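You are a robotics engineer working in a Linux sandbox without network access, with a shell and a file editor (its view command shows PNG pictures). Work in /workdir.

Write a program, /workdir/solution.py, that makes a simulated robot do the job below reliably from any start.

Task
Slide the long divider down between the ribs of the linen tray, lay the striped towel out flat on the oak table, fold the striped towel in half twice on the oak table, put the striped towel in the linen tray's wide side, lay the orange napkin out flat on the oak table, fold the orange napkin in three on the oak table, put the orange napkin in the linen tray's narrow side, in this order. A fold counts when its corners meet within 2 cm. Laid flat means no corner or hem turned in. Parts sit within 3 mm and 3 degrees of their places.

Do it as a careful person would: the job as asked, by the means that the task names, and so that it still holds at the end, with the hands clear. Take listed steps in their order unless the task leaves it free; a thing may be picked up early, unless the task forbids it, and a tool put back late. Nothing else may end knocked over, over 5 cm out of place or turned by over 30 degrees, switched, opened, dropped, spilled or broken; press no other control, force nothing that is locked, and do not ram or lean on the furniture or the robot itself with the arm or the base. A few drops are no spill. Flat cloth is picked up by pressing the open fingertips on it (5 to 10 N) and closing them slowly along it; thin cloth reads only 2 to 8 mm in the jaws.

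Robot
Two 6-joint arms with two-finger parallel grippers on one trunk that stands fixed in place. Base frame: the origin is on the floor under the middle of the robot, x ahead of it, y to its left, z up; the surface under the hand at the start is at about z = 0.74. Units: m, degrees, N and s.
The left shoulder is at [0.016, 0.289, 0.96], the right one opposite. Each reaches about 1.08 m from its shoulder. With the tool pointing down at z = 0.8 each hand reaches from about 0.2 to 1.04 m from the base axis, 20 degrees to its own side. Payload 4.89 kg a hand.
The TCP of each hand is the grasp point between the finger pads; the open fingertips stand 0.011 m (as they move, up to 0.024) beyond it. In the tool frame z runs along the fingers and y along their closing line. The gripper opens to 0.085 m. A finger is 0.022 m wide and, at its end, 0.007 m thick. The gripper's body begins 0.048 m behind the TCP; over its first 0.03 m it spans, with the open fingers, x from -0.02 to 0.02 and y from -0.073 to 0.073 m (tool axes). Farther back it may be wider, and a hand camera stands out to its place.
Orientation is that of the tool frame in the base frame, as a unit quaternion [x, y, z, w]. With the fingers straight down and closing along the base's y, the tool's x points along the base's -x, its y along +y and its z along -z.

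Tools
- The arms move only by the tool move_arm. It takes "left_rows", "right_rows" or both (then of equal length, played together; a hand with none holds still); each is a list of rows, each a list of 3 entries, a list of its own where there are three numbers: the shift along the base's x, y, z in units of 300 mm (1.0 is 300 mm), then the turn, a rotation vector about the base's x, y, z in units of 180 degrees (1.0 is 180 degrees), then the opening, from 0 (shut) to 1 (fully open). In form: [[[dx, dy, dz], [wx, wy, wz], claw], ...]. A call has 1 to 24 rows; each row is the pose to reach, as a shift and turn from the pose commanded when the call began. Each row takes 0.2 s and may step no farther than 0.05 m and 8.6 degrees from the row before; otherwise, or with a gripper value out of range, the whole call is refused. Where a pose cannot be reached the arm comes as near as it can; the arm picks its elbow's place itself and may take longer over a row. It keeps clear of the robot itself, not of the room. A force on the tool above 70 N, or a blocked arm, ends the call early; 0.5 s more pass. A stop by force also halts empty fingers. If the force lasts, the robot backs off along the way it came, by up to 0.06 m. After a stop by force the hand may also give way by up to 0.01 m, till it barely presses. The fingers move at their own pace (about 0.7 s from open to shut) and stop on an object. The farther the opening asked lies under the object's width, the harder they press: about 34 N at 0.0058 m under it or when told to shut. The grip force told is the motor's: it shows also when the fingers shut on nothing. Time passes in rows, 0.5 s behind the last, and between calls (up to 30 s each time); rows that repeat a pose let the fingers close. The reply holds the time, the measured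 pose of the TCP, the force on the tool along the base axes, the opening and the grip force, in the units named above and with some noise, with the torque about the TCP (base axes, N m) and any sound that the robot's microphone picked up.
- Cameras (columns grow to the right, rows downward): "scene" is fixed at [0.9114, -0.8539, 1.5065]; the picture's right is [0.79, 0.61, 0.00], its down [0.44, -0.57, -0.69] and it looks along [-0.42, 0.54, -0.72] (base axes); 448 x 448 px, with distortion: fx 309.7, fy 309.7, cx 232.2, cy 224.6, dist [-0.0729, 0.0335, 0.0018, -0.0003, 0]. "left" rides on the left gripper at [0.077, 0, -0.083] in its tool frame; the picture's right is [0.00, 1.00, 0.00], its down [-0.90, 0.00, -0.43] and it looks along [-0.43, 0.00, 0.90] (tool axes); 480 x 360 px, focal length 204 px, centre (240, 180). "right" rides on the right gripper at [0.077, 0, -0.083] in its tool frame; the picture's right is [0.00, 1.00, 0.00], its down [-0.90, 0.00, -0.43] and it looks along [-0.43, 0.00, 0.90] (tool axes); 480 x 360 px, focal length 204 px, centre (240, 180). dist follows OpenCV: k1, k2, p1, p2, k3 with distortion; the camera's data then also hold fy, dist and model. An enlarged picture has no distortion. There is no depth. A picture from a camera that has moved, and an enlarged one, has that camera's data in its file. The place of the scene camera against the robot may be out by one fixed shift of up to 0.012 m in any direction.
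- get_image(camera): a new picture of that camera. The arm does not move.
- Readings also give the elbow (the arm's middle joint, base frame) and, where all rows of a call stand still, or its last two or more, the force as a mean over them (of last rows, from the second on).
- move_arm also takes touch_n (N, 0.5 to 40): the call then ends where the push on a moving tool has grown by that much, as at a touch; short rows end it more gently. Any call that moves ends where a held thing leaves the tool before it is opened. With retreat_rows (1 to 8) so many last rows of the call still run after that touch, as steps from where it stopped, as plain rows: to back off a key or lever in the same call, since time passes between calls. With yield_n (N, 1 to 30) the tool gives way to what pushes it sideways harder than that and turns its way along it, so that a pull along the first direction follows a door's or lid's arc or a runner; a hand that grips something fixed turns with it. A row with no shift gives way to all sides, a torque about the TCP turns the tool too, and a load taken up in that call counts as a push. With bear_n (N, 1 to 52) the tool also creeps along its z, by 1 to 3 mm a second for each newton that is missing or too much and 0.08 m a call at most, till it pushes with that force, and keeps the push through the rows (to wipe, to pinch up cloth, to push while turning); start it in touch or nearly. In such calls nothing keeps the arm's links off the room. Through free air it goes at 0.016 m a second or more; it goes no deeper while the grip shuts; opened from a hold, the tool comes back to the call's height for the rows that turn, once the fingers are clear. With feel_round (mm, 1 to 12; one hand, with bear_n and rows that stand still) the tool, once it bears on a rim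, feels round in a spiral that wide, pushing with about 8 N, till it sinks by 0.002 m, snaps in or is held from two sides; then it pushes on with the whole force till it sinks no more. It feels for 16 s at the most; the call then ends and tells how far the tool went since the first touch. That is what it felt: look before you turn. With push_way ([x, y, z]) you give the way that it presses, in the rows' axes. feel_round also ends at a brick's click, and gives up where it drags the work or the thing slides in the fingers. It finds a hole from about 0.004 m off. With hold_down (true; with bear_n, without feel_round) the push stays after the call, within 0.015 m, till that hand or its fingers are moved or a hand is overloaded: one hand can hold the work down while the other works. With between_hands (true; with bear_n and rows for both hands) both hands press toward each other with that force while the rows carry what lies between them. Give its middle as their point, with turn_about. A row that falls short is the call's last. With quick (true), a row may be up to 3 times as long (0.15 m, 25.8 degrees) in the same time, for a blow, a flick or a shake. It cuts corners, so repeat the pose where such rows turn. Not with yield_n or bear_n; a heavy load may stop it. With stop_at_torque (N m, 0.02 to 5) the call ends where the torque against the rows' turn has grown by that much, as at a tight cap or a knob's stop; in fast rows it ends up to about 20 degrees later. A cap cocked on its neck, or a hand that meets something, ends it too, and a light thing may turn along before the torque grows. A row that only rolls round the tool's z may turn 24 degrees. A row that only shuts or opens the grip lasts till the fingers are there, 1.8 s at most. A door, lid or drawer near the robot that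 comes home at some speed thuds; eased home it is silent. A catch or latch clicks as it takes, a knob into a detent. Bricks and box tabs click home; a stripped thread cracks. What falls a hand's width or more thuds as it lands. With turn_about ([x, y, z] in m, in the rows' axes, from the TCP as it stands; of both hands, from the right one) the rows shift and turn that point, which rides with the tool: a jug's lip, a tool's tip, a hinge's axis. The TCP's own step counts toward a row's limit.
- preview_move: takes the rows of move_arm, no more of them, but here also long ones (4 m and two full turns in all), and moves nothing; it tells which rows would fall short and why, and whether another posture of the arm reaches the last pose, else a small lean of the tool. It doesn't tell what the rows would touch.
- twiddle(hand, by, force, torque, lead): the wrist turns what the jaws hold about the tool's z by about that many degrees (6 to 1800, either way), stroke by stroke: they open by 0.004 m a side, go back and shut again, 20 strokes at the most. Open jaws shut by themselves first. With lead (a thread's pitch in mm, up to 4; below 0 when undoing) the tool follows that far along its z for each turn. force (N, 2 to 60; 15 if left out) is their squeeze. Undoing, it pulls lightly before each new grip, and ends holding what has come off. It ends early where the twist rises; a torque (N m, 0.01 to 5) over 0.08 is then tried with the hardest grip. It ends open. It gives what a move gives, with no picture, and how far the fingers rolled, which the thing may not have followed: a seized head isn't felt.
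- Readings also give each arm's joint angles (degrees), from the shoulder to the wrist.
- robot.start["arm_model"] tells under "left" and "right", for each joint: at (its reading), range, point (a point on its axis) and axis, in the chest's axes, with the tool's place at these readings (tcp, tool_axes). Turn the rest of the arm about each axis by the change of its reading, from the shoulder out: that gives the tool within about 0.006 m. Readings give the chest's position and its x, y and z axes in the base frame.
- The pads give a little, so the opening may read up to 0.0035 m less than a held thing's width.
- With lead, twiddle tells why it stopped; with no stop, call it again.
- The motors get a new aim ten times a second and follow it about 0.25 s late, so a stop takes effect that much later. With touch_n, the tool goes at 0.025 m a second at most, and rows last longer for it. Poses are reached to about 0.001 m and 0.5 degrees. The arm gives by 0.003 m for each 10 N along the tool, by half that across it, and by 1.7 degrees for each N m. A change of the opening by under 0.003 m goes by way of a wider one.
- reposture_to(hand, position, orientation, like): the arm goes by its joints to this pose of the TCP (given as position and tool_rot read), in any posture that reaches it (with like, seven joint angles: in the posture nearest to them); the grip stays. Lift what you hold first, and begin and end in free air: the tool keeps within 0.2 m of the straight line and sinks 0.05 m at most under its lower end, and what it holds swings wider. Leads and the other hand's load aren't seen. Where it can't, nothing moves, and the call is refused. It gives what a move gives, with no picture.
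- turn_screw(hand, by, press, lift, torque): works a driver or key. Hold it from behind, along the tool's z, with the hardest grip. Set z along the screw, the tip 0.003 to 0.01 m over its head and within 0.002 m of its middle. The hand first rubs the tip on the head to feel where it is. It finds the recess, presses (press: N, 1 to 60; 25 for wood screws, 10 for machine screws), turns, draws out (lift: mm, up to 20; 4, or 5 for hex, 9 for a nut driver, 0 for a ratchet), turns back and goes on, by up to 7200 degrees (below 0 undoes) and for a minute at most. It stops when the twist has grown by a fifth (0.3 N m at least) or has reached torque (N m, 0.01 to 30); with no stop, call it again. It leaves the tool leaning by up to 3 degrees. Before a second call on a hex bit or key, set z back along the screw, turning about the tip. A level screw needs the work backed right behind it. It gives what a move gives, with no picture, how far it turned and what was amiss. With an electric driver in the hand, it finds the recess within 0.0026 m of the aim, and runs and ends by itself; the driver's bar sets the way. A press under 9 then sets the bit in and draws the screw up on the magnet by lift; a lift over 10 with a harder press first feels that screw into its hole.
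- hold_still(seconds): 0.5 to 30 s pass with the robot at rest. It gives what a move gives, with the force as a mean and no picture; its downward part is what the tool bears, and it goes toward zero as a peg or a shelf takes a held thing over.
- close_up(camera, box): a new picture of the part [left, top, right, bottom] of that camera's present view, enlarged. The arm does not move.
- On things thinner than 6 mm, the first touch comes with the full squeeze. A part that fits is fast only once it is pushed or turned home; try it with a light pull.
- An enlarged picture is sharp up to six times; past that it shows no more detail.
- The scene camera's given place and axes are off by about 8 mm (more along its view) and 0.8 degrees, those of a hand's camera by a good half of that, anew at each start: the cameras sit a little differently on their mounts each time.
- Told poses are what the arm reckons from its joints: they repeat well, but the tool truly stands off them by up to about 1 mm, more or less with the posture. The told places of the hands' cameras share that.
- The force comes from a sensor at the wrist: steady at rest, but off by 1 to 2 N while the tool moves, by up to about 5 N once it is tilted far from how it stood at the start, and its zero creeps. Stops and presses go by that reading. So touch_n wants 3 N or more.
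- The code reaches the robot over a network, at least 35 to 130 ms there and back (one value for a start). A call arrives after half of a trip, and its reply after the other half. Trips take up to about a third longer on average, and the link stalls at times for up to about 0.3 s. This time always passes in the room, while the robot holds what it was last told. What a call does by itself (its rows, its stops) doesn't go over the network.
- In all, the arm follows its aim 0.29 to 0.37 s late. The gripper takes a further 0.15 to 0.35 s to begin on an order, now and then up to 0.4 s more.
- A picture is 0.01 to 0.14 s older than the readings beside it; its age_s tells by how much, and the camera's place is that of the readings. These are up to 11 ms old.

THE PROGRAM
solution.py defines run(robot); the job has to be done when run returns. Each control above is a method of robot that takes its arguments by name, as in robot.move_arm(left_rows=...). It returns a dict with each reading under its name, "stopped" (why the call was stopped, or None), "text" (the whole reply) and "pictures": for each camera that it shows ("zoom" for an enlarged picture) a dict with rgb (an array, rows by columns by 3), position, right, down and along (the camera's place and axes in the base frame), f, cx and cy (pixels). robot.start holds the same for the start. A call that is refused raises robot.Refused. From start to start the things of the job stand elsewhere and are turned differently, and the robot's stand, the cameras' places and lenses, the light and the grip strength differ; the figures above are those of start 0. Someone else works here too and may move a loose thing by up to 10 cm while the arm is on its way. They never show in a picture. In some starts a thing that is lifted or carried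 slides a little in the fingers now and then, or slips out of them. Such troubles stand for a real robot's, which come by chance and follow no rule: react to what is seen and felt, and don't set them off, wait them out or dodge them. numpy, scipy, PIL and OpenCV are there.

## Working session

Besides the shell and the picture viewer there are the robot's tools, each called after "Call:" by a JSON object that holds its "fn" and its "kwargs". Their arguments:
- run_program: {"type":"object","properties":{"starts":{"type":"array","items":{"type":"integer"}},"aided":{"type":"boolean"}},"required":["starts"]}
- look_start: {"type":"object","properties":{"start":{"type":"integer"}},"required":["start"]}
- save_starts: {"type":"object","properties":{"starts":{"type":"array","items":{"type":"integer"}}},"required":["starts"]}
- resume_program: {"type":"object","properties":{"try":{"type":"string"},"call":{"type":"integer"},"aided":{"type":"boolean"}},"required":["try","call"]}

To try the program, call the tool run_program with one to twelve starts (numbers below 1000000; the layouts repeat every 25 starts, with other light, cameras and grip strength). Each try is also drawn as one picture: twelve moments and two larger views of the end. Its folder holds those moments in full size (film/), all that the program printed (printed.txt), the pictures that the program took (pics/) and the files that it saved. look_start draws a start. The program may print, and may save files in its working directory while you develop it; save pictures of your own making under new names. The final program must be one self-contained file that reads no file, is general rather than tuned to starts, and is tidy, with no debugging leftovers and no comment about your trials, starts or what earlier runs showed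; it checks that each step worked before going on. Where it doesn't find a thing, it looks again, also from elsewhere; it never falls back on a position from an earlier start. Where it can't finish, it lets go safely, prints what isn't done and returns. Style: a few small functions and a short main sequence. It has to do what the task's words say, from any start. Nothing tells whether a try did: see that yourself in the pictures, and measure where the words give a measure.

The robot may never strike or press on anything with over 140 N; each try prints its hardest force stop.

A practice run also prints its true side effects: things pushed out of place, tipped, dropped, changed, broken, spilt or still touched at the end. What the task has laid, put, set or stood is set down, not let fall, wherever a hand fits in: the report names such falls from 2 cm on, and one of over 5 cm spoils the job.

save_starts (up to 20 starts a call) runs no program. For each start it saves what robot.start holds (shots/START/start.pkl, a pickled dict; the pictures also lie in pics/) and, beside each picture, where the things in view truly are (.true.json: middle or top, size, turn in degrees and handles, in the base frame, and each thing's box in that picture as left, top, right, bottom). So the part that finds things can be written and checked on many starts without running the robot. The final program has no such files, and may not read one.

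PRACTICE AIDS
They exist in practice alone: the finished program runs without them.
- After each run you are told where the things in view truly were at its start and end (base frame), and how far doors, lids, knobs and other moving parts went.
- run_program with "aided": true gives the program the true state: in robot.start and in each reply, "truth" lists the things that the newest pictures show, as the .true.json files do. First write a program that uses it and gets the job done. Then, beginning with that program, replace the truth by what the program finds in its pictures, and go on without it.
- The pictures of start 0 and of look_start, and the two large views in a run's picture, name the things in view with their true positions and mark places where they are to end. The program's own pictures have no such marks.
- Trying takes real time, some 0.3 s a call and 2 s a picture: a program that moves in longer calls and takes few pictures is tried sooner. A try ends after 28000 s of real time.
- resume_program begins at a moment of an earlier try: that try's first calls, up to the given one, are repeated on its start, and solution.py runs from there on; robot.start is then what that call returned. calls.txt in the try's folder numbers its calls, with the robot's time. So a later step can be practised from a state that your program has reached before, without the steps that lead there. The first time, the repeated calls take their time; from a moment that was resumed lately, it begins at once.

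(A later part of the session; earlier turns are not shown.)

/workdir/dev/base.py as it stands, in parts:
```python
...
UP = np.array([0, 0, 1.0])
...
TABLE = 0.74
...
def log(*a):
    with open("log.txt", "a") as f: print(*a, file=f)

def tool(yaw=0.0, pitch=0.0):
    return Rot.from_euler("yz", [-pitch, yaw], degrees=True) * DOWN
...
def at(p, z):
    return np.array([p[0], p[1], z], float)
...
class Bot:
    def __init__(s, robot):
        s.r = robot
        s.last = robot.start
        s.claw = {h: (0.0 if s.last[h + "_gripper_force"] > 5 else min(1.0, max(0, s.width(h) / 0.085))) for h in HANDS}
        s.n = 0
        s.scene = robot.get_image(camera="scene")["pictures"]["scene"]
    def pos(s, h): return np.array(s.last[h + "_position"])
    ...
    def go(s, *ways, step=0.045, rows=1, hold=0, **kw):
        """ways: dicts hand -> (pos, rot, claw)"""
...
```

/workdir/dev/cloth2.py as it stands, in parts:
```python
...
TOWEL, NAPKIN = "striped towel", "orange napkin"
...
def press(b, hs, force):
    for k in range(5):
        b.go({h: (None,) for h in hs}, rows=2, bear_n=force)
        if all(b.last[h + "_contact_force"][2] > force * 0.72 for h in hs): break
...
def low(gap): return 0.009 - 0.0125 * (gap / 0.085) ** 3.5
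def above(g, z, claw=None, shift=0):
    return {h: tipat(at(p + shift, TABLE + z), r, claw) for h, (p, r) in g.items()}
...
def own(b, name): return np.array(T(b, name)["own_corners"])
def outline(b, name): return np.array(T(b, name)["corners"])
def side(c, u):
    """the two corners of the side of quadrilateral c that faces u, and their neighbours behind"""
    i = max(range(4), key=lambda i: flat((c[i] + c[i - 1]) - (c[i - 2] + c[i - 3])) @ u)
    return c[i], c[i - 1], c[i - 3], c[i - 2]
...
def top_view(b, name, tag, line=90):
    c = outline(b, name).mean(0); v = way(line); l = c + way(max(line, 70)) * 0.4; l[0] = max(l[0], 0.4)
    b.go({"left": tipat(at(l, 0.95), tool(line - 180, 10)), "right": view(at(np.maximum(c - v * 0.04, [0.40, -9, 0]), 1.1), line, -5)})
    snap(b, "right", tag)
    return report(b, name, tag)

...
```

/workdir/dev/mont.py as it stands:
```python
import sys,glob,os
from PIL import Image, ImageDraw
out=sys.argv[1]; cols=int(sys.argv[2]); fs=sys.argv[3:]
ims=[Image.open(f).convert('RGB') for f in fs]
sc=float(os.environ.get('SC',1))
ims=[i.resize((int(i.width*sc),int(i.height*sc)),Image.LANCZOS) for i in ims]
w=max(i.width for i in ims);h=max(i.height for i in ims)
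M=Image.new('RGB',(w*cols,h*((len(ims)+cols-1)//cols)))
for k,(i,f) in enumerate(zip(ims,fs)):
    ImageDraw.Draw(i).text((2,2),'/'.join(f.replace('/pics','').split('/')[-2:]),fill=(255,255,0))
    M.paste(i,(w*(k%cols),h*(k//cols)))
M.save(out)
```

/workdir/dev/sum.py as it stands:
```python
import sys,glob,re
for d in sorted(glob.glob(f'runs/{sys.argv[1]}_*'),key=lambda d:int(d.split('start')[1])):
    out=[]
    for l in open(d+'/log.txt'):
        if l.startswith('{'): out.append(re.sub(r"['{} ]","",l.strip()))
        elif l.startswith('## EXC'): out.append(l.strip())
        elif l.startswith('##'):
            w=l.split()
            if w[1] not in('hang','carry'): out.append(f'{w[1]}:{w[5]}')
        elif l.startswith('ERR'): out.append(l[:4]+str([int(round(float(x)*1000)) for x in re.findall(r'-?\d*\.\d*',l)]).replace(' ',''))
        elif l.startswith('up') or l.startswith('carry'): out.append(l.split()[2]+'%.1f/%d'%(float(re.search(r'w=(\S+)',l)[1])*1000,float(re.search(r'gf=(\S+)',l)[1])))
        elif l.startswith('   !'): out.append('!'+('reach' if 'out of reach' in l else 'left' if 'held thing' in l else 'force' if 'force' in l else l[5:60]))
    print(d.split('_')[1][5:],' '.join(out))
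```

Call:
{"fn": "run_program", "kwargs": {"starts": [0,1,2,3,4,5,6,9,11,12,14,23], "aided": true}}

```text
start 0: the program ran to its end; ended at 32 s after 20 calls; force stops 0; side effects: none; picture: runs/016_start0/film.png
truly, at the start (base frame, m): linen tray middle [0.591, 0.185, 0.762], turned -92.0 degrees; long divider middle [0.626, 0.418, 0.777], turned 0.0 degrees; striped towel middle [0.74, -0.418, 0.745], its own corners [[0.664, -0.275, 0.741], [0.654, -0.558, 0.741], [0.855, -0.56, 0.741], [0.835, -0.274, 0.741]], 48% lying open; oak table top [0.58, 0.02, 0.74], turned -90.0 degrees; linen tray's wide side top [0.593, 0.256, 0.745], turned -92.0 degrees; orange napkin middle [0.71, -0.145, 0.748], its own corners [[0.571, -0.144, 0.742], [0.812, -0.228, 0.741], [0.861, -0.111, 0.741], [0.604, -0.048, 0.741]], 45% lying open; linen tray's narrow side top [0.589, 0.084, 0.745], turned -92.0 degrees; divider stand middle [0.626, 0.418, 0.755], turned 0.0 degrees
truly, at the end (base frame, m): linen tray middle [0.591, 0.185, 0.762], turned -92.0 degrees; long divider middle [0.626, 0.418, 0.777], turned 0.0 degrees; striped towel middle [0.514, -0.398, 0.743], its own corners [[0.44, -0.251, 0.741], [0.426, -0.533, 0.741], [0.71, -0.543, 0.741], [0.71, -0.256, 0.741]], 79% lying open; oak table top [0.58, 0.02, 0.74], turned -90.0 degrees; linen tray's wide side top [0.593, 0.256, 0.745], turned -92.0 degrees; orange napkin middle [0.71, -0.145, 0.748], its own corners [[0.571, -0.144, 0.742], [0.812, -0.228, 0.741], [0.861, -0.111, 0.741], [0.604, -0.048, 0.741]], 45% lying open; linen tray's narrow side top [0.589, 0.084, 0.745], turned -92.0 degrees

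start 1: the program ran to its end; ended at 32 s after 22 calls; force stops 0; side effects: none; picture: runs/016_start1/film.png
truly, at the start (base frame, m): linen tray middle [0.653, 0.242, 0.762], turned -90.0 degrees; long divider middle [0.711, 0.519, 0.777], turned 11.0 degrees; striped towel middle [0.779, -0.384, 0.745], its own corners [[0.71, -0.237, 0.741], [0.686, -0.52, 0.741], [0.887, -0.532, 0.741], [0.881, -0.245, 0.741]], 48% lying open; oak table top [0.63, 0.07, 0.74], turned -90.0 degrees; linen tray's wide side top [0.653, 0.313, 0.745], turned -90.0 degrees; orange napkin middle [0.841, -0.095, 0.744], its own corners [[0.729, -0.174, 0.741], [0.974, -0.082, 0.741], [0.927, 0.037, 0.741], [0.696, -0.088, 0.741]], 53% lying open; linen tray's narrow side top [0.653, 0.141, 0.745], turned -90.0 degrees; divider stand middle [0.711, 0.519, 0.755], turned 11.0 degrees
truly, at the end (base frame, m): linen tray middle [0.653, 0.242, 0.762], turned -90.0 degrees; long divider middle [0.711, 0.519, 0.777], turned 11.0 degrees; striped towel middle [0.605, -0.368, 0.744], its own corners [[0.589, -0.218, 0.741], [0.503, -0.495, 0.742], [0.718, -0.529, 0.741], [0.716, -0.237, 0.741]], 57% lying open; oak table top [0.63, 0.07, 0.74], turned -90.0 degrees; linen tray's wide side top [0.653, 0.313, 0.745], turned -90.0 degrees; orange napkin middle [0.841, -0.095, 0.744], its own corners [[0.729, -0.174, 0.741], [0.974, -0.082, 0.741], [0.927, 0.037, 0.741], [0.696, -0.088, 0.741]], 53% lying open; linen tray's narrow side top [0.653, 0.141, 0.745], turned -90.0 degrees

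start 2: the program ran to its end; ended at 32 s after 21 calls; force stops 0; side effects: none; picture: runs/016_start2/film.png
truly, at the start (base frame, m): linen tray middle [0.662, 0.382, 0.762], turned -88.0 degrees; long divider middle [0.684, 0.641, 0.777], turned 2.0 degrees; striped towel middle [0.83, -0.22, 0.745], its own corners [[0.747, -0.079, 0.741], [0.749, -0.364, 0.741], [0.952, -0.356, 0.741], [0.918, -0.072, 0.741]], 48% lying open; oak table top [0.63, 0.22, 0.74], turned -90.0 degrees; linen tray's wide side top [0.66, 0.453, 0.745], turned -88.0 degrees; orange napkin middle [0.849, 0.046, 0.744], its own corners [[0.712, 0.045, 0.741], [0.965, -0.018, 0.741], [0.994, 0.108, 0.741], [0.734, 0.134, 0.741]], 52% lying open; linen tray's narrow side top [0.665, 0.281, 0.745], turned -88.0 degrees; divider stand middle [0.684, 0.641, 0.755], turned 2.0 degrees
truly, at the end (base frame, m): linen tray middle [0.662, 0.382, 0.762], turned -88.0 degrees; long divider middle [0.684, 0.641, 0.777], turned 2.0 degrees; striped towel middle [0.502, -0.189, 0.742], its own corners [[0.396, -0.05, 0.741], [0.363, -0.331, 0.741], [0.715, -0.333, 0.741], [0.715, -0.045, 0.741]], 88% lying open; oak table top [0.63, 0.22, 0.74], turned -90.0 degrees; linen tray's wide side top [0.66, 0.453, 0.745], turned -88.0 degrees; orange napkin middle [0.849, 0.046, 0.744], its own corners [[0.712, 0.045, 0.741], [0.965, -0.018, 0.741], [0.994, 0.108, 0.741], [0.734, 0.134, 0.741]], 52% lying open; linen tray's narrow side top [0.665, 0.281, 0.745], turned -88.0 degrees

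start 3: the program ran to its end; ended at 33 s after 20 calls; force stops 0; side effects: none; picture: runs/016_start3/film.png
truly, at the start (base frame, m): linen tray middle [0.657, 0.279, 0.762], turned -91.0 degrees; long divider middle [0.694, 0.562, 0.777], turned 5.0 degrees; striped towel middle [0.84, -0.324, 0.745], its own corners [[0.772, -0.177, 0.741], [0.748, -0.461, 0.741], [0.951, -0.47, 0.741], [0.941, -0.185, 0.741]], 49% lying open; oak table top [0.63, 0.12, 0.74], turned -90.0 degrees; linen tray's wide side top [0.658, 0.35, 0.745], turned -91.0 degrees; orange napkin middle [0.801, -0.022, 0.744], its own corners [[0.676, -0.074, 0.741], [0.933, -0.03, 0.741], [0.906, 0.095, 0.741], [0.658, 0.006, 0.741]], 52% lying open; linen tray's narrow side top [0.655, 0.178, 0.745], turned -91.0 degrees; divider stand middle [0.694, 0.562, 0.755], turned 5.0 degrees
truly, at the end (base frame, m): linen tray middle [0.657, 0.279, 0.762], turned -91.0 degrees; long divider middle [0.694, 0.562, 0.777], turned 5.0 degrees; striped towel middle [0.633, -0.312, 0.744], its own corners [[0.631, -0.159, 0.741], [0.58, -0.441, 0.741], [0.714, -0.47, 0.741], [0.722, -0.18, 0.741]], 46% lying open; oak table top [0.63, 0.12, 0.74], turned -90.0 degrees; linen tray's wide side top [0.658, 0.35, 0.745], turned -91.0 degrees; orange napkin middle [0.801, -0.022, 0.744], its own corners [[0.676, -0.074, 0.741], [0.933, -0.03, 0.741], [0.906, 0.095, 0.741], [0.658, 0.006, 0.741]], 52% lying open; linen tray's narrow side top [0.655, 0.178, 0.745], turned -91.0 degrees

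start 4: the program ran to its end; ended at 35 s after 22 calls; force stops 0; side effects: none; picture: runs/016_start4/film.png
truly, at the start (base frame, m): linen tray middle [0.746, 0.24, 0.762], turned -91.0 degrees; long divider middle [0.795, 0.512, 0.777], turned 10.0 degrees; striped towel middle [0.93, -0.379, 0.745], its own corners [[0.862, -0.232, 0.741], [0.837, -0.514, 0.741], [1.039, -0.526, 0.741], [1.032, -0.241, 0.741]], 48% lying open; oak table top [0.73, 0.07, 0.74], turned -90.0 degrees; linen tray's wide side top [0.747, 0.311, 0.745], turned -91.0 degrees; orange napkin middle [0.899, -0.093, 0.744], its own corners [[0.763, -0.097, 0.741], [1.018, -0.153, 0.741], [1.043, -0.027, 0.741], [0.78, -0.009, 0.741]], 52% lying open; linen tray's narrow side top [0.745, 0.139, 0.745], turned -91.0 degrees
truly, at the end (base frame, m): linen tray middle [0.746, 0.24, 0.762], turned -91.0 degrees; long divider middle [0.795, 0.512, 0.777], turned 10.0 degrees; striped towel middle [0.591, -0.371, 0.741], its own corners [[0.444, -0.219, 0.741], [0.445, -0.51, 0.741], [0.813, -0.51, 0.741], [0.799, -0.221, 0.741]], 91% lying open; oak table top [0.73, 0.07, 0.74], turned -90.0 degrees; linen tray's wide side top [0.747, 0.311, 0.745], turned -91.0 degrees; orange napkin middle [0.899, -0.093, 0.744], its own corners [[0.763, -0.097, 0.741], [1.018, -0.153, 0.741], [1.043, -0.027, 0.741], [0.78, -0.009, 0.741]], 52% lying open; linen tray's narrow side top [0.745, 0.139, 0.745], turned -91.0 degrees; teal t-shirt middle [0.539, -0.709, 0.773], its own corners (two of the hem, then the upper outer ends) [[0.584, -0.703, 0.743], [0.543, -0.697, 0.741], [0.492, -0.637, 0.741], [0.558, -0.811, 0.741]], the middle of its top edge [0.485, -0.723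, 0.747], 21% lying open

start 5: the program ran to its end; ended at 36 s after 22 calls; force stops 1, the hardest at 70 N; side effects: none; picture: runs/016_start5/film.png
truly, at the start (base frame, m): linen tray middle [0.619, 0.294, 0.762], turned -88.0 degrees; long divider middle [0.621, 0.555, 0.777], turned 7.0 degrees; striped towel middle [0.739, -0.323, 0.745], its own corners [[0.673, -0.175, 0.741], [0.64, -0.459, 0.741], [0.848, -0.472, 0.741], [0.842, -0.186, 0.741]], 49% lying open; oak table top [0.58, 0.12, 0.74], turned -90.0 degrees; linen tray's wide side top [0.617, 0.365, 0.745], turned -88.0 degrees; orange napkin middle [0.796, -0.032, 0.744], its own corners [[0.66, -0.022, 0.741], [0.907, -0.104, 0.741], [0.946, 0.018, 0.741], [0.688, 0.065, 0.741]], 52% lying open; linen tray's narrow side top [0.623, 0.193, 0.745], turned -88.0 degrees; divider stand middle [0.621, 0.555, 0.755], turned 7.0 degrees
truly, at the end (base frame, m): linen tray middle [0.619, 0.294, 0.762], turned -88.0 degrees; long divider middle [0.621, 0.555, 0.777], turned 7.0 degrees; striped towel middle [0.739, -0.323, 0.745], its own corners [[0.673, -0.175, 0.741], [0.64, -0.459, 0.741], [0.848, -0.472, 0.741], [0.842, -0.186, 0.741]], 49% lying open; oak table top [0.58, 0.12, 0.74], turned -90.0 degrees; linen tray's wide side top [0.617, 0.365, 0.745], turned -88.0 degrees; orange napkin middle [0.247, -0.111, 0.747], its own corners [[0.28, 0.007, 0.741], [0.192, -0.225, 0.741], [0.301, -0.249, 0.741], [0.353, 0.002, 0.741]], 52% lying open; linen tray's narrow side top [0.623, 0.193, 0.745], turned -88.0 degrees; divider stand middle [0.621, 0.555, 0.755], turned 7.0 degrees

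start 6: the program ran to its end; ended at 35 s after 22 calls; force stops 0; side effects: none; picture: runs/016_start6/film.png
truly, at the start (base frame, m): linen tray middle [0.73, 0.33, 0.762], turned -86.0 degrees; long divider middle [0.768, 0.616, 0.777], turned -11.0 degrees; striped towel middle [0.824, -0.284, 0.745], its own corners [[0.755, -0.138, 0.741], [0.735, -0.422, 0.741], [0.937, -0.428, 0.741], [0.922, -0.143, 0.741]], 49% lying open; oak table top [0.68, 0.17, 0.74], turned -90.0 degrees; linen tray's wide side top [0.725, 0.401, 0.745], turned -86.0 degrees; orange napkin middle [0.839, -0.003, 0.744], its own corners [[0.724, -0.08, 0.741], [0.972, 0.007, 0.741], [0.927, 0.129, 0.741], [0.694, 0.008, 0.741]], 52% lying open; linen tray's narrow side top [0.737, 0.229, 0.745], turned -86.0 degrees
truly, at the end (base frame, m): linen tray middle [0.73, 0.33, 0.762], turned -86.0 degrees; long divider middle [0.768, 0.616, 0.777], turned -11.0 degrees; striped towel middle [0.554, -0.28, 0.742], its own corners [[0.48, -0.131, 0.741], [0.425, -0.411, 0.741], [0.759, -0.434, 0.741], [0.766, -0.147, 0.741]], 85% lying open; oak table top [0.68, 0.17, 0.74], turned -90.0 degrees; linen tray's wide side top [0.725, 0.401, 0.745], turned -86.0 degrees; orange napkin middle [0.839, -0.003, 0.744], its own corners [[0.724, -0.08, 0.741], [0.972, 0.007, 0.741], [0.927, 0.129, 0.741], [0.694, 0.008, 0.741]], 52% lying open; linen tray's narrow side top [0.737, 0.229, 0.745], turned -86.0 degrees; teal t-shirt middle [0.489, -0.609, 0.773], its own corners (two of the hem, then the upper outer ends) [[0.534, -0.603, 0.743], [0.493, -0.597, 0.741], [0.442, -0.537, 0.741], [0.508, -0.711, 0.741]], the middle of its top edge [0.435, -0.623, 0.747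], 21% lying open

start 9: the program ran to its end; ended at 35 s after 21 calls; force stops 1, the hardest at 70 N; side effects: none; picture: runs/016_start9/film.png
truly, at the start (base frame, m): linen tray middle [0.712, 0.38, 0.762], turned -92.0 degrees; long divider middle [0.732, 0.618, 0.777], turned 0.0 degrees; striped towel middle [0.886, -0.227, 0.745], its own corners [[0.815, -0.082, 0.741], [0.799, -0.368, 0.741], [1.001, -0.37, 0.741], [0.983, -0.084, 0.741]], 49% lying open; oak table top [0.68, 0.22, 0.74], turned -90.0 degrees; linen tray's wide side top [0.715, 0.451, 0.745], turned -92.0 degrees; orange napkin middle [0.83, 0.066, 0.747], its own corners [[0.714, -0.011, 0.742], [0.962, 0.057, 0.741], [0.935, 0.179, 0.741], [0.689, 0.085, 0.741]], 46% lying open; linen tray's narrow side top [0.708, 0.279, 0.745], turned -92.0 degrees
truly, at the end (base frame, m): linen tray middle [0.712, 0.38, 0.762], turned -92.0 degrees; long divider middle [0.732, 0.618, 0.777], turned 0.0 degrees; striped towel middle [0.886, -0.227, 0.745], its own corners [[0.815, -0.082, 0.741], [0.799, -0.368, 0.741], [1.001, -0.37, 0.741], [0.983, -0.084, 0.741]], 49% lying open; oak table top [0.68, 0.22, 0.74], turned -90.0 degrees; linen tray's wide side top [0.715, 0.451, 0.745], turned -92.0 degrees; orange napkin middle [0.428, -0.016, 0.747], its own corners [[0.397, -0.145, 0.742], [0.553, 0.059, 0.741], [0.399, 0.127, 0.741], [0.297, -0.071, 0.741]], 55% lying open; linen tray's narrow side top [0.708, 0.279, 0.745], turned -92.0 degrees; divider stand middle [0.732, 0.618, 0.755], turned 0.0 degrees

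start 11: the program ran to its end; ended at 34 s after 21 calls; force stops 0; side effects: none; picture: runs/016_start11/film.png
truly, at the start (base frame, m): linen tray middle [0.593, 0.337, 0.762], turned -91.0 degrees; long divider middle [0.626, 0.596, 0.777], turned 2.0 degrees; striped towel middle [0.777, -0.282, 0.745], its own corners [[0.708, -0.136, 0.741], [0.687, -0.421, 0.741], [0.89, -0.427, 0.741], [0.875, -0.141, 0.741]], 48% lying open; oak table top [0.58, 0.17, 0.74], turned -90.0 degrees; linen tray's wide side top [0.594, 0.408, 0.745], turned -91.0 degrees; orange napkin middle [0.724, -0.026, 0.744], its own corners [[0.587, -0.043, 0.741], [0.846, -0.077, 0.741], [0.861, 0.052, 0.741], [0.599, 0.048, 0.741]], 52% lying open; linen tray's narrow side top [0.59, 0.236, 0.745], turned -91.0 degrees
truly, at the end (base frame, m): linen tray middle [0.593, 0.337, 0.762], turned -91.0 degrees; long divider middle [0.626, 0.596, 0.777], turned 2.0 degrees; striped towel middle [0.777, -0.282, 0.745], its own corners [[0.707, -0.136, 0.741], [0.687, -0.421, 0.741], [0.89, -0.427, 0.741], [0.875, -0.141, 0.741]], 48% lying open; oak table top [0.58, 0.17, 0.74], turned -90.0 degrees; linen tray's wide side top [0.594, 0.408, 0.745], turned -91.0 degrees; orange napkin middle [0.501, -0.07, 0.746], its own corners [[0.382, 0.013, 0.742], [0.559, -0.189, 0.741], [0.593, -0.15, 0.741], [0.576, 0.069, 0.741]], 52% lying open; linen tray's narrow side top [0.59, 0.236, 0.745], turned -91.0 degrees; divider stand middle [0.626, 0.596, 0.755], turned 2.0 degrees

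start 12: the program ran to its end; ended at 37 s after 22 calls; force stops 0; side effects: none; picture: runs/016_start12/film.png
truly, at the start (base frame, m): linen tray middle [0.663, 0.286, 0.762], turned -87.0 degrees; long divider middle [0.693, 0.541, 0.777], turned 6.0 degrees; striped towel middle [0.83, -0.32, 0.745], its own corners [[0.751, -0.177, 0.741], [0.747, -0.463, 0.741], [0.947, -0.46, 0.741], [0.922, -0.174, 0.741]], 49% lying open; oak table top [0.63, 0.12, 0.74], turned -90.0 degrees; linen tray's wide side top [0.659, 0.357, 0.745], turned -87.0 degrees; orange napkin middle [0.867, -0.045, 0.747], its own corners [[0.732, -0.075, 0.741], [0.987, -0.103, 0.741], [1.004, 0.028, 0.741], [0.741, 0.023, 0.741]], 46% lying open; linen tray's narrow side top [0.668, 0.185, 0.745], turned -87.0 degrees; divider stand middle [0.693, 0.541, 0.755], turned 6.0 degrees
truly, at the end (base frame, m): linen tray middle [0.663, 0.286, 0.762], turned -87.0 degrees; long divider middle [0.693, 0.541, 0.777], turned 6.0 degrees; striped towel middle [0.83, -0.32, 0.745], its own corners [[0.751, -0.177, 0.741], [0.747, -0.463, 0.741], [0.947, -0.46, 0.741], [0.922, -0.174, 0.741]], 49% lying open; oak table top [0.63, 0.12, 0.74], turned -90.0 degrees; linen tray's wide side top [0.659, 0.357, 0.745], turned -87.0 degrees; orange napkin middle [0.271, -0.134, 0.723], its own corners [[0.234, -0.115, 0.64], [0.38, -0.19, 0.741], [0.389, -0.106, 0.741], [0.224, -0.042, 0.647]], 32% lying open; linen tray's narrow side top [0.668, 0.185, 0.745], turned -87.0 degrees

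start 14: the program ran to its end; ended at 38 s after 23 calls; force stops 0; side effects: none; picture: runs/016_start14/film.png
truly, at the start (base frame, m): linen tray middle [0.704, 0.284, 0.762], turned -87.0 degrees; long divider middle [0.755, 0.558, 0.777], turned -4.0 degrees; striped towel middle [0.879, -0.327, 0.745], its own corners [[0.797, -0.188, 0.741], [0.8, -0.471, 0.741], [1.002, -0.462, 0.741], [0.966, -0.179, 0.741]], 48% lying open; oak table top [0.68, 0.12, 0.74], turned -90.0 degrees; linen tray's wide side top [0.7, 0.355, 0.745], turned -87.0 degrees; orange napkin middle [0.869, -0.046, 0.744], its own corners [[0.745, -0.105, 0.741], [1.001, -0.054, 0.741], [0.974, 0.072, 0.741], [0.726, -0.015, 0.741]], 52% lying open; linen tray's narrow side top [0.709, 0.183, 0.745], turned -87.0 degrees; divider stand middle [0.755, 0.558, 0.755], turned -4.0 degrees
truly, at the end (base frame, m): linen tray middle [0.704, 0.284, 0.762], turned -87.0 degrees; long divider middle [0.755, 0.558, 0.777], turned -4.0 degrees; striped towel middle [0.879, -0.327, 0.745], its own corners [[0.797, -0.188, 0.741], [0.8, -0.471, 0.741], [1.002, -0.462, 0.741], [0.966, -0.179, 0.741]], 48% lying open; oak table top [0.68, 0.12, 0.74], turned -90.0 degrees; linen tray's wide side top [0.7, 0.355, 0.745], turned -87.0 degrees; orange napkin middle [0.453, -0.093, 0.743], its own corners [[0.383, 0.048, 0.742], [0.377, -0.218, 0.741], [0.586, -0.203, 0.742], [0.592, 0.024, 0.741]], 81% lying open; linen tray's narrow side top [0.709, 0.183, 0.745], turned -87.0 degrees; divider stand middle [0.755, 0.558, 0.755], turned -4.0 degrees

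start 23: the program ran to its end; ended at 29 s after 20 calls; force stops 0; side effects: none; picture: runs/016_start23/film.png
truly, at the start (base frame, m): linen tray middle [0.633, 0.339, 0.762], turned -91.0 degrees; long divider middle [0.652, 0.614, 0.777], turned 1.0 degrees; striped towel middle [0.736, -0.271, 0.745], its own corners [[0.659, -0.129, 0.741], [0.651, -0.412, 0.741], [0.853, -0.412, 0.741], [0.83, -0.127, 0.741]], 48% lying open; oak table top [0.58, 0.17, 0.74], turned -90.0 degrees; linen tray's wide side top [0.633, 0.41, 0.745], turned -91.0 degrees; orange napkin middle [0.793, -0.007, 0.744], its own corners [[0.672, -0.077, 0.742], [0.926, -0.009, 0.741], [0.893, 0.116, 0.741], [0.649, 0.017, 0.741]], 53% lying open; linen tray's narrow side top [0.631, 0.238, 0.745], turned -91.0 degrees; divider stand middle [0.652, 0.614, 0.755], turned 1.0 degrees
truly, at the end (base frame, m): linen tray middle [0.633, 0.339, 0.762], turned -91.0 degrees; long divider middle [0.652, 0.614, 0.777], turned 1.0 degrees; striped towel middle [0.527, -0.26, 0.742], its own corners [[0.47, -0.111, 0.741], [0.436, -0.393, 0.741], [0.716, -0.41, 0.741], [0.717, -0.12, 0.741]], 79% lying open; oak table top [0.58, 0.17, 0.74], turned -90.0 degrees; linen tray's wide side top [0.633, 0.41, 0.745], turned -91.0 degrees; orange napkin middle [0.793, -0.007, 0.744], its own corners [[0.672, -0.077, 0.742], [0.926, -0.009, 0.741], [0.893, 0.116, 0.741], [0.649, 0.017, 0.741]], 53% lying open; linen tray's narrow side top [0.631, 0.238, 0.745], turned -91.0 degrees
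```

```bash
cd /workdir && python3 dev/sum.py 016
```

```text
0 k:7,nap:False,gaps:(0.065,0.05,0.035),d:0.04,arc:0.055,two:False over:0.66 flat:0.79
1 k:5,nap:False,gaps:(0.065,),d:0.03,arc:0.035,two:False over:0.66 flat:0.57
2 k:8,nap:False,gaps:(0.065,),d:0.03,arc:0.035,two:False !left over:0.75 flat:0.88
3 k:0,nap:False,gaps:(0.075,0.06,0.045),d:0.03,arc:0.035,two:False !left over:0.66 flat:0.46
4 k:6,nap:False,gaps:(0.075,0.06,0.045),d:0.04,arc:0.055,two:False over:0.82 flat:0.91
5 k:1,nap:True,gaps:(0.065,0.05,0.035),d:0.03,arc:0.035,two:True over:0.42 !force flat:0.52
6 k:2,nap:False,gaps:(0.065,),d:0.04,arc:0.055,two:False over:0.66 flat:0.85
9 k:10,nap:True,gaps:(0.065,0.05,0.035),d:0.04,arc:0.055,two:True over:0.46 !force flat:0.55
11 k:3,nap:True,gaps:(0.075,0.06,0.045),d:0.04,arc:0.055,two:False over:0.37 flat:0.52
12 k:11,nap:True,gaps:(0.065,),d:0.04,arc:0.055,two:False over:0.32 flat:0.32
14 k:9,nap:True,gaps:(0.075,0.06,0.045),d:0.03,arc:0.035,two:True !left over:0.38 flat:0.81
23 k:4,nap:False,gaps:(0.065,0.05,0.035),d:0.03,arc:0.035,two:False over:0.82 flat:0.79
```

```bash
cd /workdir && SC=0.6 python3 dev/mont.py /tmp/m.png 5 runs/016_start{0,3,4,23,2}/s01*.png runs/016_start{0,3,4,23,2}/s02*.png runs/016_start{5,9,11,12,14}/s01*.png; cat runs/016_start{3,4,23}/log.txt | cut -c1-260
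```

```text
{'k': 0, 'nap': False, 'gaps': (0.075, 0.06, 0.045), 'd': 0.03, 'arc': 0.035, 'two': False}
ahead 0.07623984993402802 [ 0.2562 -0.3     0.74  ]
slid: t=14.9 r tip=[ 0.2584 -0.2996  0.7355] F=[2.9, 1.6, 9.9] w=0.0792 gf=3.4
   ! 15.9 stopped in row 3 (right hand): the held thing left the tool; the commanded pose is now the measured one
## over t 19.5 open 0.66 top 0.758 sides [0.206 0.286 0.225 0.287]
    own [[0.641, -0.162, 0.741], [0.58, -0.441, 0.741], [0.8, -0.486, 0.741], [0.843, -0.202, 0.741]] outline [[0.509, -0.434, 0.742], [0.8, -0.486, 0.741], [0.843, -0.202, 0.741], [0.571, -0.149, 0.744]]
slid: t=29.4 l tip=[ 0.7052 -0.2104  0.7421] F=[1.1, -0.1, 5.9] w=0.0 gf=27.0
slid: t=29.4 r tip=[ 0.7024 -0.4367  0.7421] F=[1.1, -0.2, 4.5] w=0.0 gf=27.5
## flat t 33.1 open 0.46 top 0.769 sides [0.093 0.287 0.137 0.29 ]
    own [[0.631, -0.159, 0.741], [0.58, -0.441, 0.741], [0.714, -0.47, 0.741], [0.722, -0.18, 0.741]] outline [[0.508, -0.434, 0.741], [0.714, -0.47, 0.741], [0.722, -0.18, 0.741], [0.565, -0.149, 0.743]]
{'k': 6, 'nap': False, 'gaps': (0.075, 0.06, 0.045), 'd': 0.04, 'arc': 0.055, 'two': False}
ahead 0.07646998798275159 [ 0.3565 -0.35    0.74  ]
slid: t=16.4 r tip=[ 0.3567 -0.3496  0.7345] F=[0.0, 0.4, 0.3] w=0.0772 gf=0.7
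## over t 21.1 open 0.82 top 0.759 sides [0.279 0.282 0.302 0.287]
    own [[0.441, -0.21, 0.741], [0.392, -0.488, 0.741], [0.691, -0.528, 0.741], [0.718, -0.242, 0.741]] outline [[0.331, -0.487, 0.758], [0.691, -0.528, 0.741], [0.718, -0.242, 0.741], [0.37, -0.198, 0.743]]
slid: t=30.6 l tip=[ 0.8008 -0.2527  0.7464] F=[0.8, -0.2, 0.3] w=0.0 gf=27.0
slid: t=30.6 r tip=[ 0.8026 -0.4803  0.7417] F=[-2.0, 0.4, 4.5] w=0.0 gf=28.1
## flat t 35.1 open 0.91 top 0.756 sides [0.355 0.291 0.368 0.289]
    own [[0.444, -0.219, 0.741], [0.445, -0.51, 0.741], [0.813, -0.51, 0.741], [0.799, -0.221, 0.741]] outline [[0.409, -0.22, 0.743], [0.409, -0.514, 0.741], [0.813, -0.51, 0.741], [0.799, -0.221, 0.741]]
{'k': 4, 'nap': False, 'gaps': (0.065, 0.05, 0.035), 'd': 0.03, 'arc': 0.035, 'two': False}
ahead 0.07675786265097814 [ 0.2068 -0.25    0.74  ]
slid: t=10.9 r tip=[ 0.207  -0.2503  0.7369] F=[1.8, 0.1, 8.0] w=0.0792 gf=4.5
## over t 15.6 open 0.82 top 0.759 sides [0.277 0.282 0.295 0.289]
    own [[0.471, -0.112, 0.741], [0.436, -0.392, 0.741], [0.729, -0.422, 0.741], [0.747, -0.134, 0.741]] outline [[0.364, -0.394, 0.741], [0.729, -0.422, 0.741], [0.747, -0.134, 0.741], [0.399, -0.102, 0.743]]
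slid: t=25.3 l tip=[ 0.6979 -0.1503  0.7424] F=[1.5, -1.3, 4.5] w=0.0 gf=18.0
slid: t=25.3 r tip=[ 0.6969 -0.3795  0.7426] F=[0.3, -0.7, 1.8] w=0.0 gf=17.3
## flat t 28.9 open 0.79 top 0.759 sides [0.247 0.284 0.281 0.29 ]
    own [[0.47, -0.111, 0.741], [0.436, -0.393, 0.741], [0.716, -0.41, 0.741], [0.717, -0.12, 0.741]] outline [[0.364, -0.394, 0.741], [0.716, -0.41, 0.741], [0.717, -0.12, 0.741], [0.399, -0.102, 0.743]]
```

View /tmp/m.png

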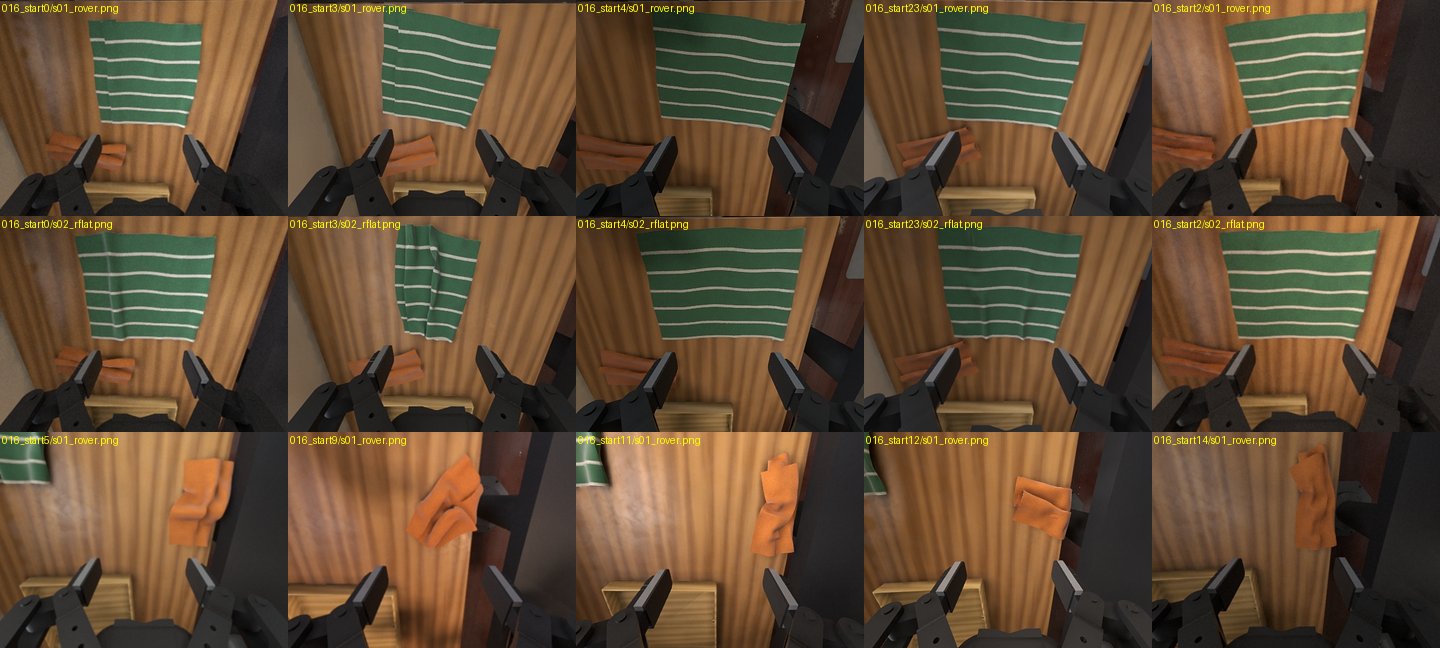

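```bash
cd /workdir && cat > dev/e13.py <<'E'
def run(robot):
    b = Bot(robot); b.last = robot.hold_still(seconds=0.5); N = TOWEL; top_view(b, N, "flat"); h = "right"; k = 0
    for claw, yaw in ((0.9, 0), (0.0, 90), (0.0, 0)):
      for tilt in (0, 15, 28):
        for force, bear in ((4, 1), (10, 1), (10, 0), (10, 0)):
            u = X * (1 if k % 2 else -1); k += 1; c = own(b, N); p, q, _, _ = side(outline(b, N), u); p = at((p + q) / 2 - u * 0.03, TABLE)
            r = Rot.from_rotvec(-Y * np.radians(tilt)) * tool(yaw); g = {h: (p, r)}
            if yaw == 0 and tilt: g = {h: (p, Rot.from_rotvec(-Y * np.radians(tilt)) * tool(180))} if 0 else g
            b.go(above(g, 0.06, claw)); b.go(above(g, 0.03), above(g, low(claw * 0.085) + 0.004)); f0 = b.last[h + "_contact_force"][2]; press(b, g, force); f1 = b.last[h + "_contact_force"][2]
            if bear: b.go({h: (b.pos(h) + u * 0.12,)}, step=0.022, bear_n=force)
            else: b.go({h: (b.pos(h) + u * 0.12,)}, step=0.022)
            F = b.last[h + "_contact_force"]; b.go({h: (b.pos(h) + UP * 0.06,)})
            log("DRAG claw", claw, "yaw", yaw, "tilt", tilt, "force", force, "bear", bear, "dir", u[0], "moved", int((own(b, N) - c).mean(0) @ u * 1000), f0, f1, F)
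E
sed -i 's/s.last = robot.start$/s.last = robot.start if "left_position" in robot.start else robot.hold_still(seconds=0.5)/' dev/base.py
cat dev/base.py dev/cloth2.py dev/cloth3.py dev/e13.py > solution.py
```

```text
(no output)
```

Call:
{"fn": "resume_program", "kwargs": {"try": "014_start11", "call": 40, "aided": true}}

```text
start 11: the program ran to its end; ended at 471 s after 277 calls; force stops 3, the hardest at 88 N; side effects: none; picture: runs/017_start11/film.png
truly, at the start (base frame, m): linen tray middle [0.593, 0.337, 0.762], turned -91.0 degrees; long divider middle [0.626, 0.596, 0.777], turned 2.0 degrees; striped towel middle [0.777, -0.282, 0.745], its own corners [[0.708, -0.136, 0.741], [0.687, -0.421, 0.741], [0.89, -0.427, 0.741], [0.875, -0.141, 0.741]], 48% lying open; oak table top [0.58, 0.17, 0.74], turned -90.0 degrees; linen tray's wide side top [0.594, 0.408, 0.745], turned -91.0 degrees; orange napkin middle [0.724, -0.026, 0.744], its own corners [[0.587, -0.043, 0.741], [0.846, -0.077, 0.741], [0.861, 0.052, 0.741], [0.599, 0.048, 0.741]], 52% lying open; linen tray's narrow side top [0.59, 0.236, 0.745], turned -91.0 degrees
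truly, at the end (base frame, m): linen tray middle [0.593, 0.337, 0.762], turned -91.0 degrees; long divider middle [0.626, 0.596, 0.777], turned 2.0 degrees; striped towel middle [0.77, -0.248, 0.741], its own corners [[0.544, -0.098, 0.742], [0.548, -0.387, 0.741], [0.993, -0.392, 0.738], [0.987, -0.097, 0.741]], 100% lying open; oak table top [0.58, 0.17, 0.74], turned -90.0 degrees; linen tray's wide side top [0.594, 0.408, 0.745], turned -91.0 degrees; orange napkin middle [0.724, -0.026, 0.744], its own corners [[0.587, -0.043, 0.741], [0.847, -0.076, 0.741], [0.861, 0.052, 0.741], [0.599, 0.048, 0.741]], 52% lying open; linen tray's narrow side top [0.59, 0.236, 0.745], turned -91.0 degrees
```

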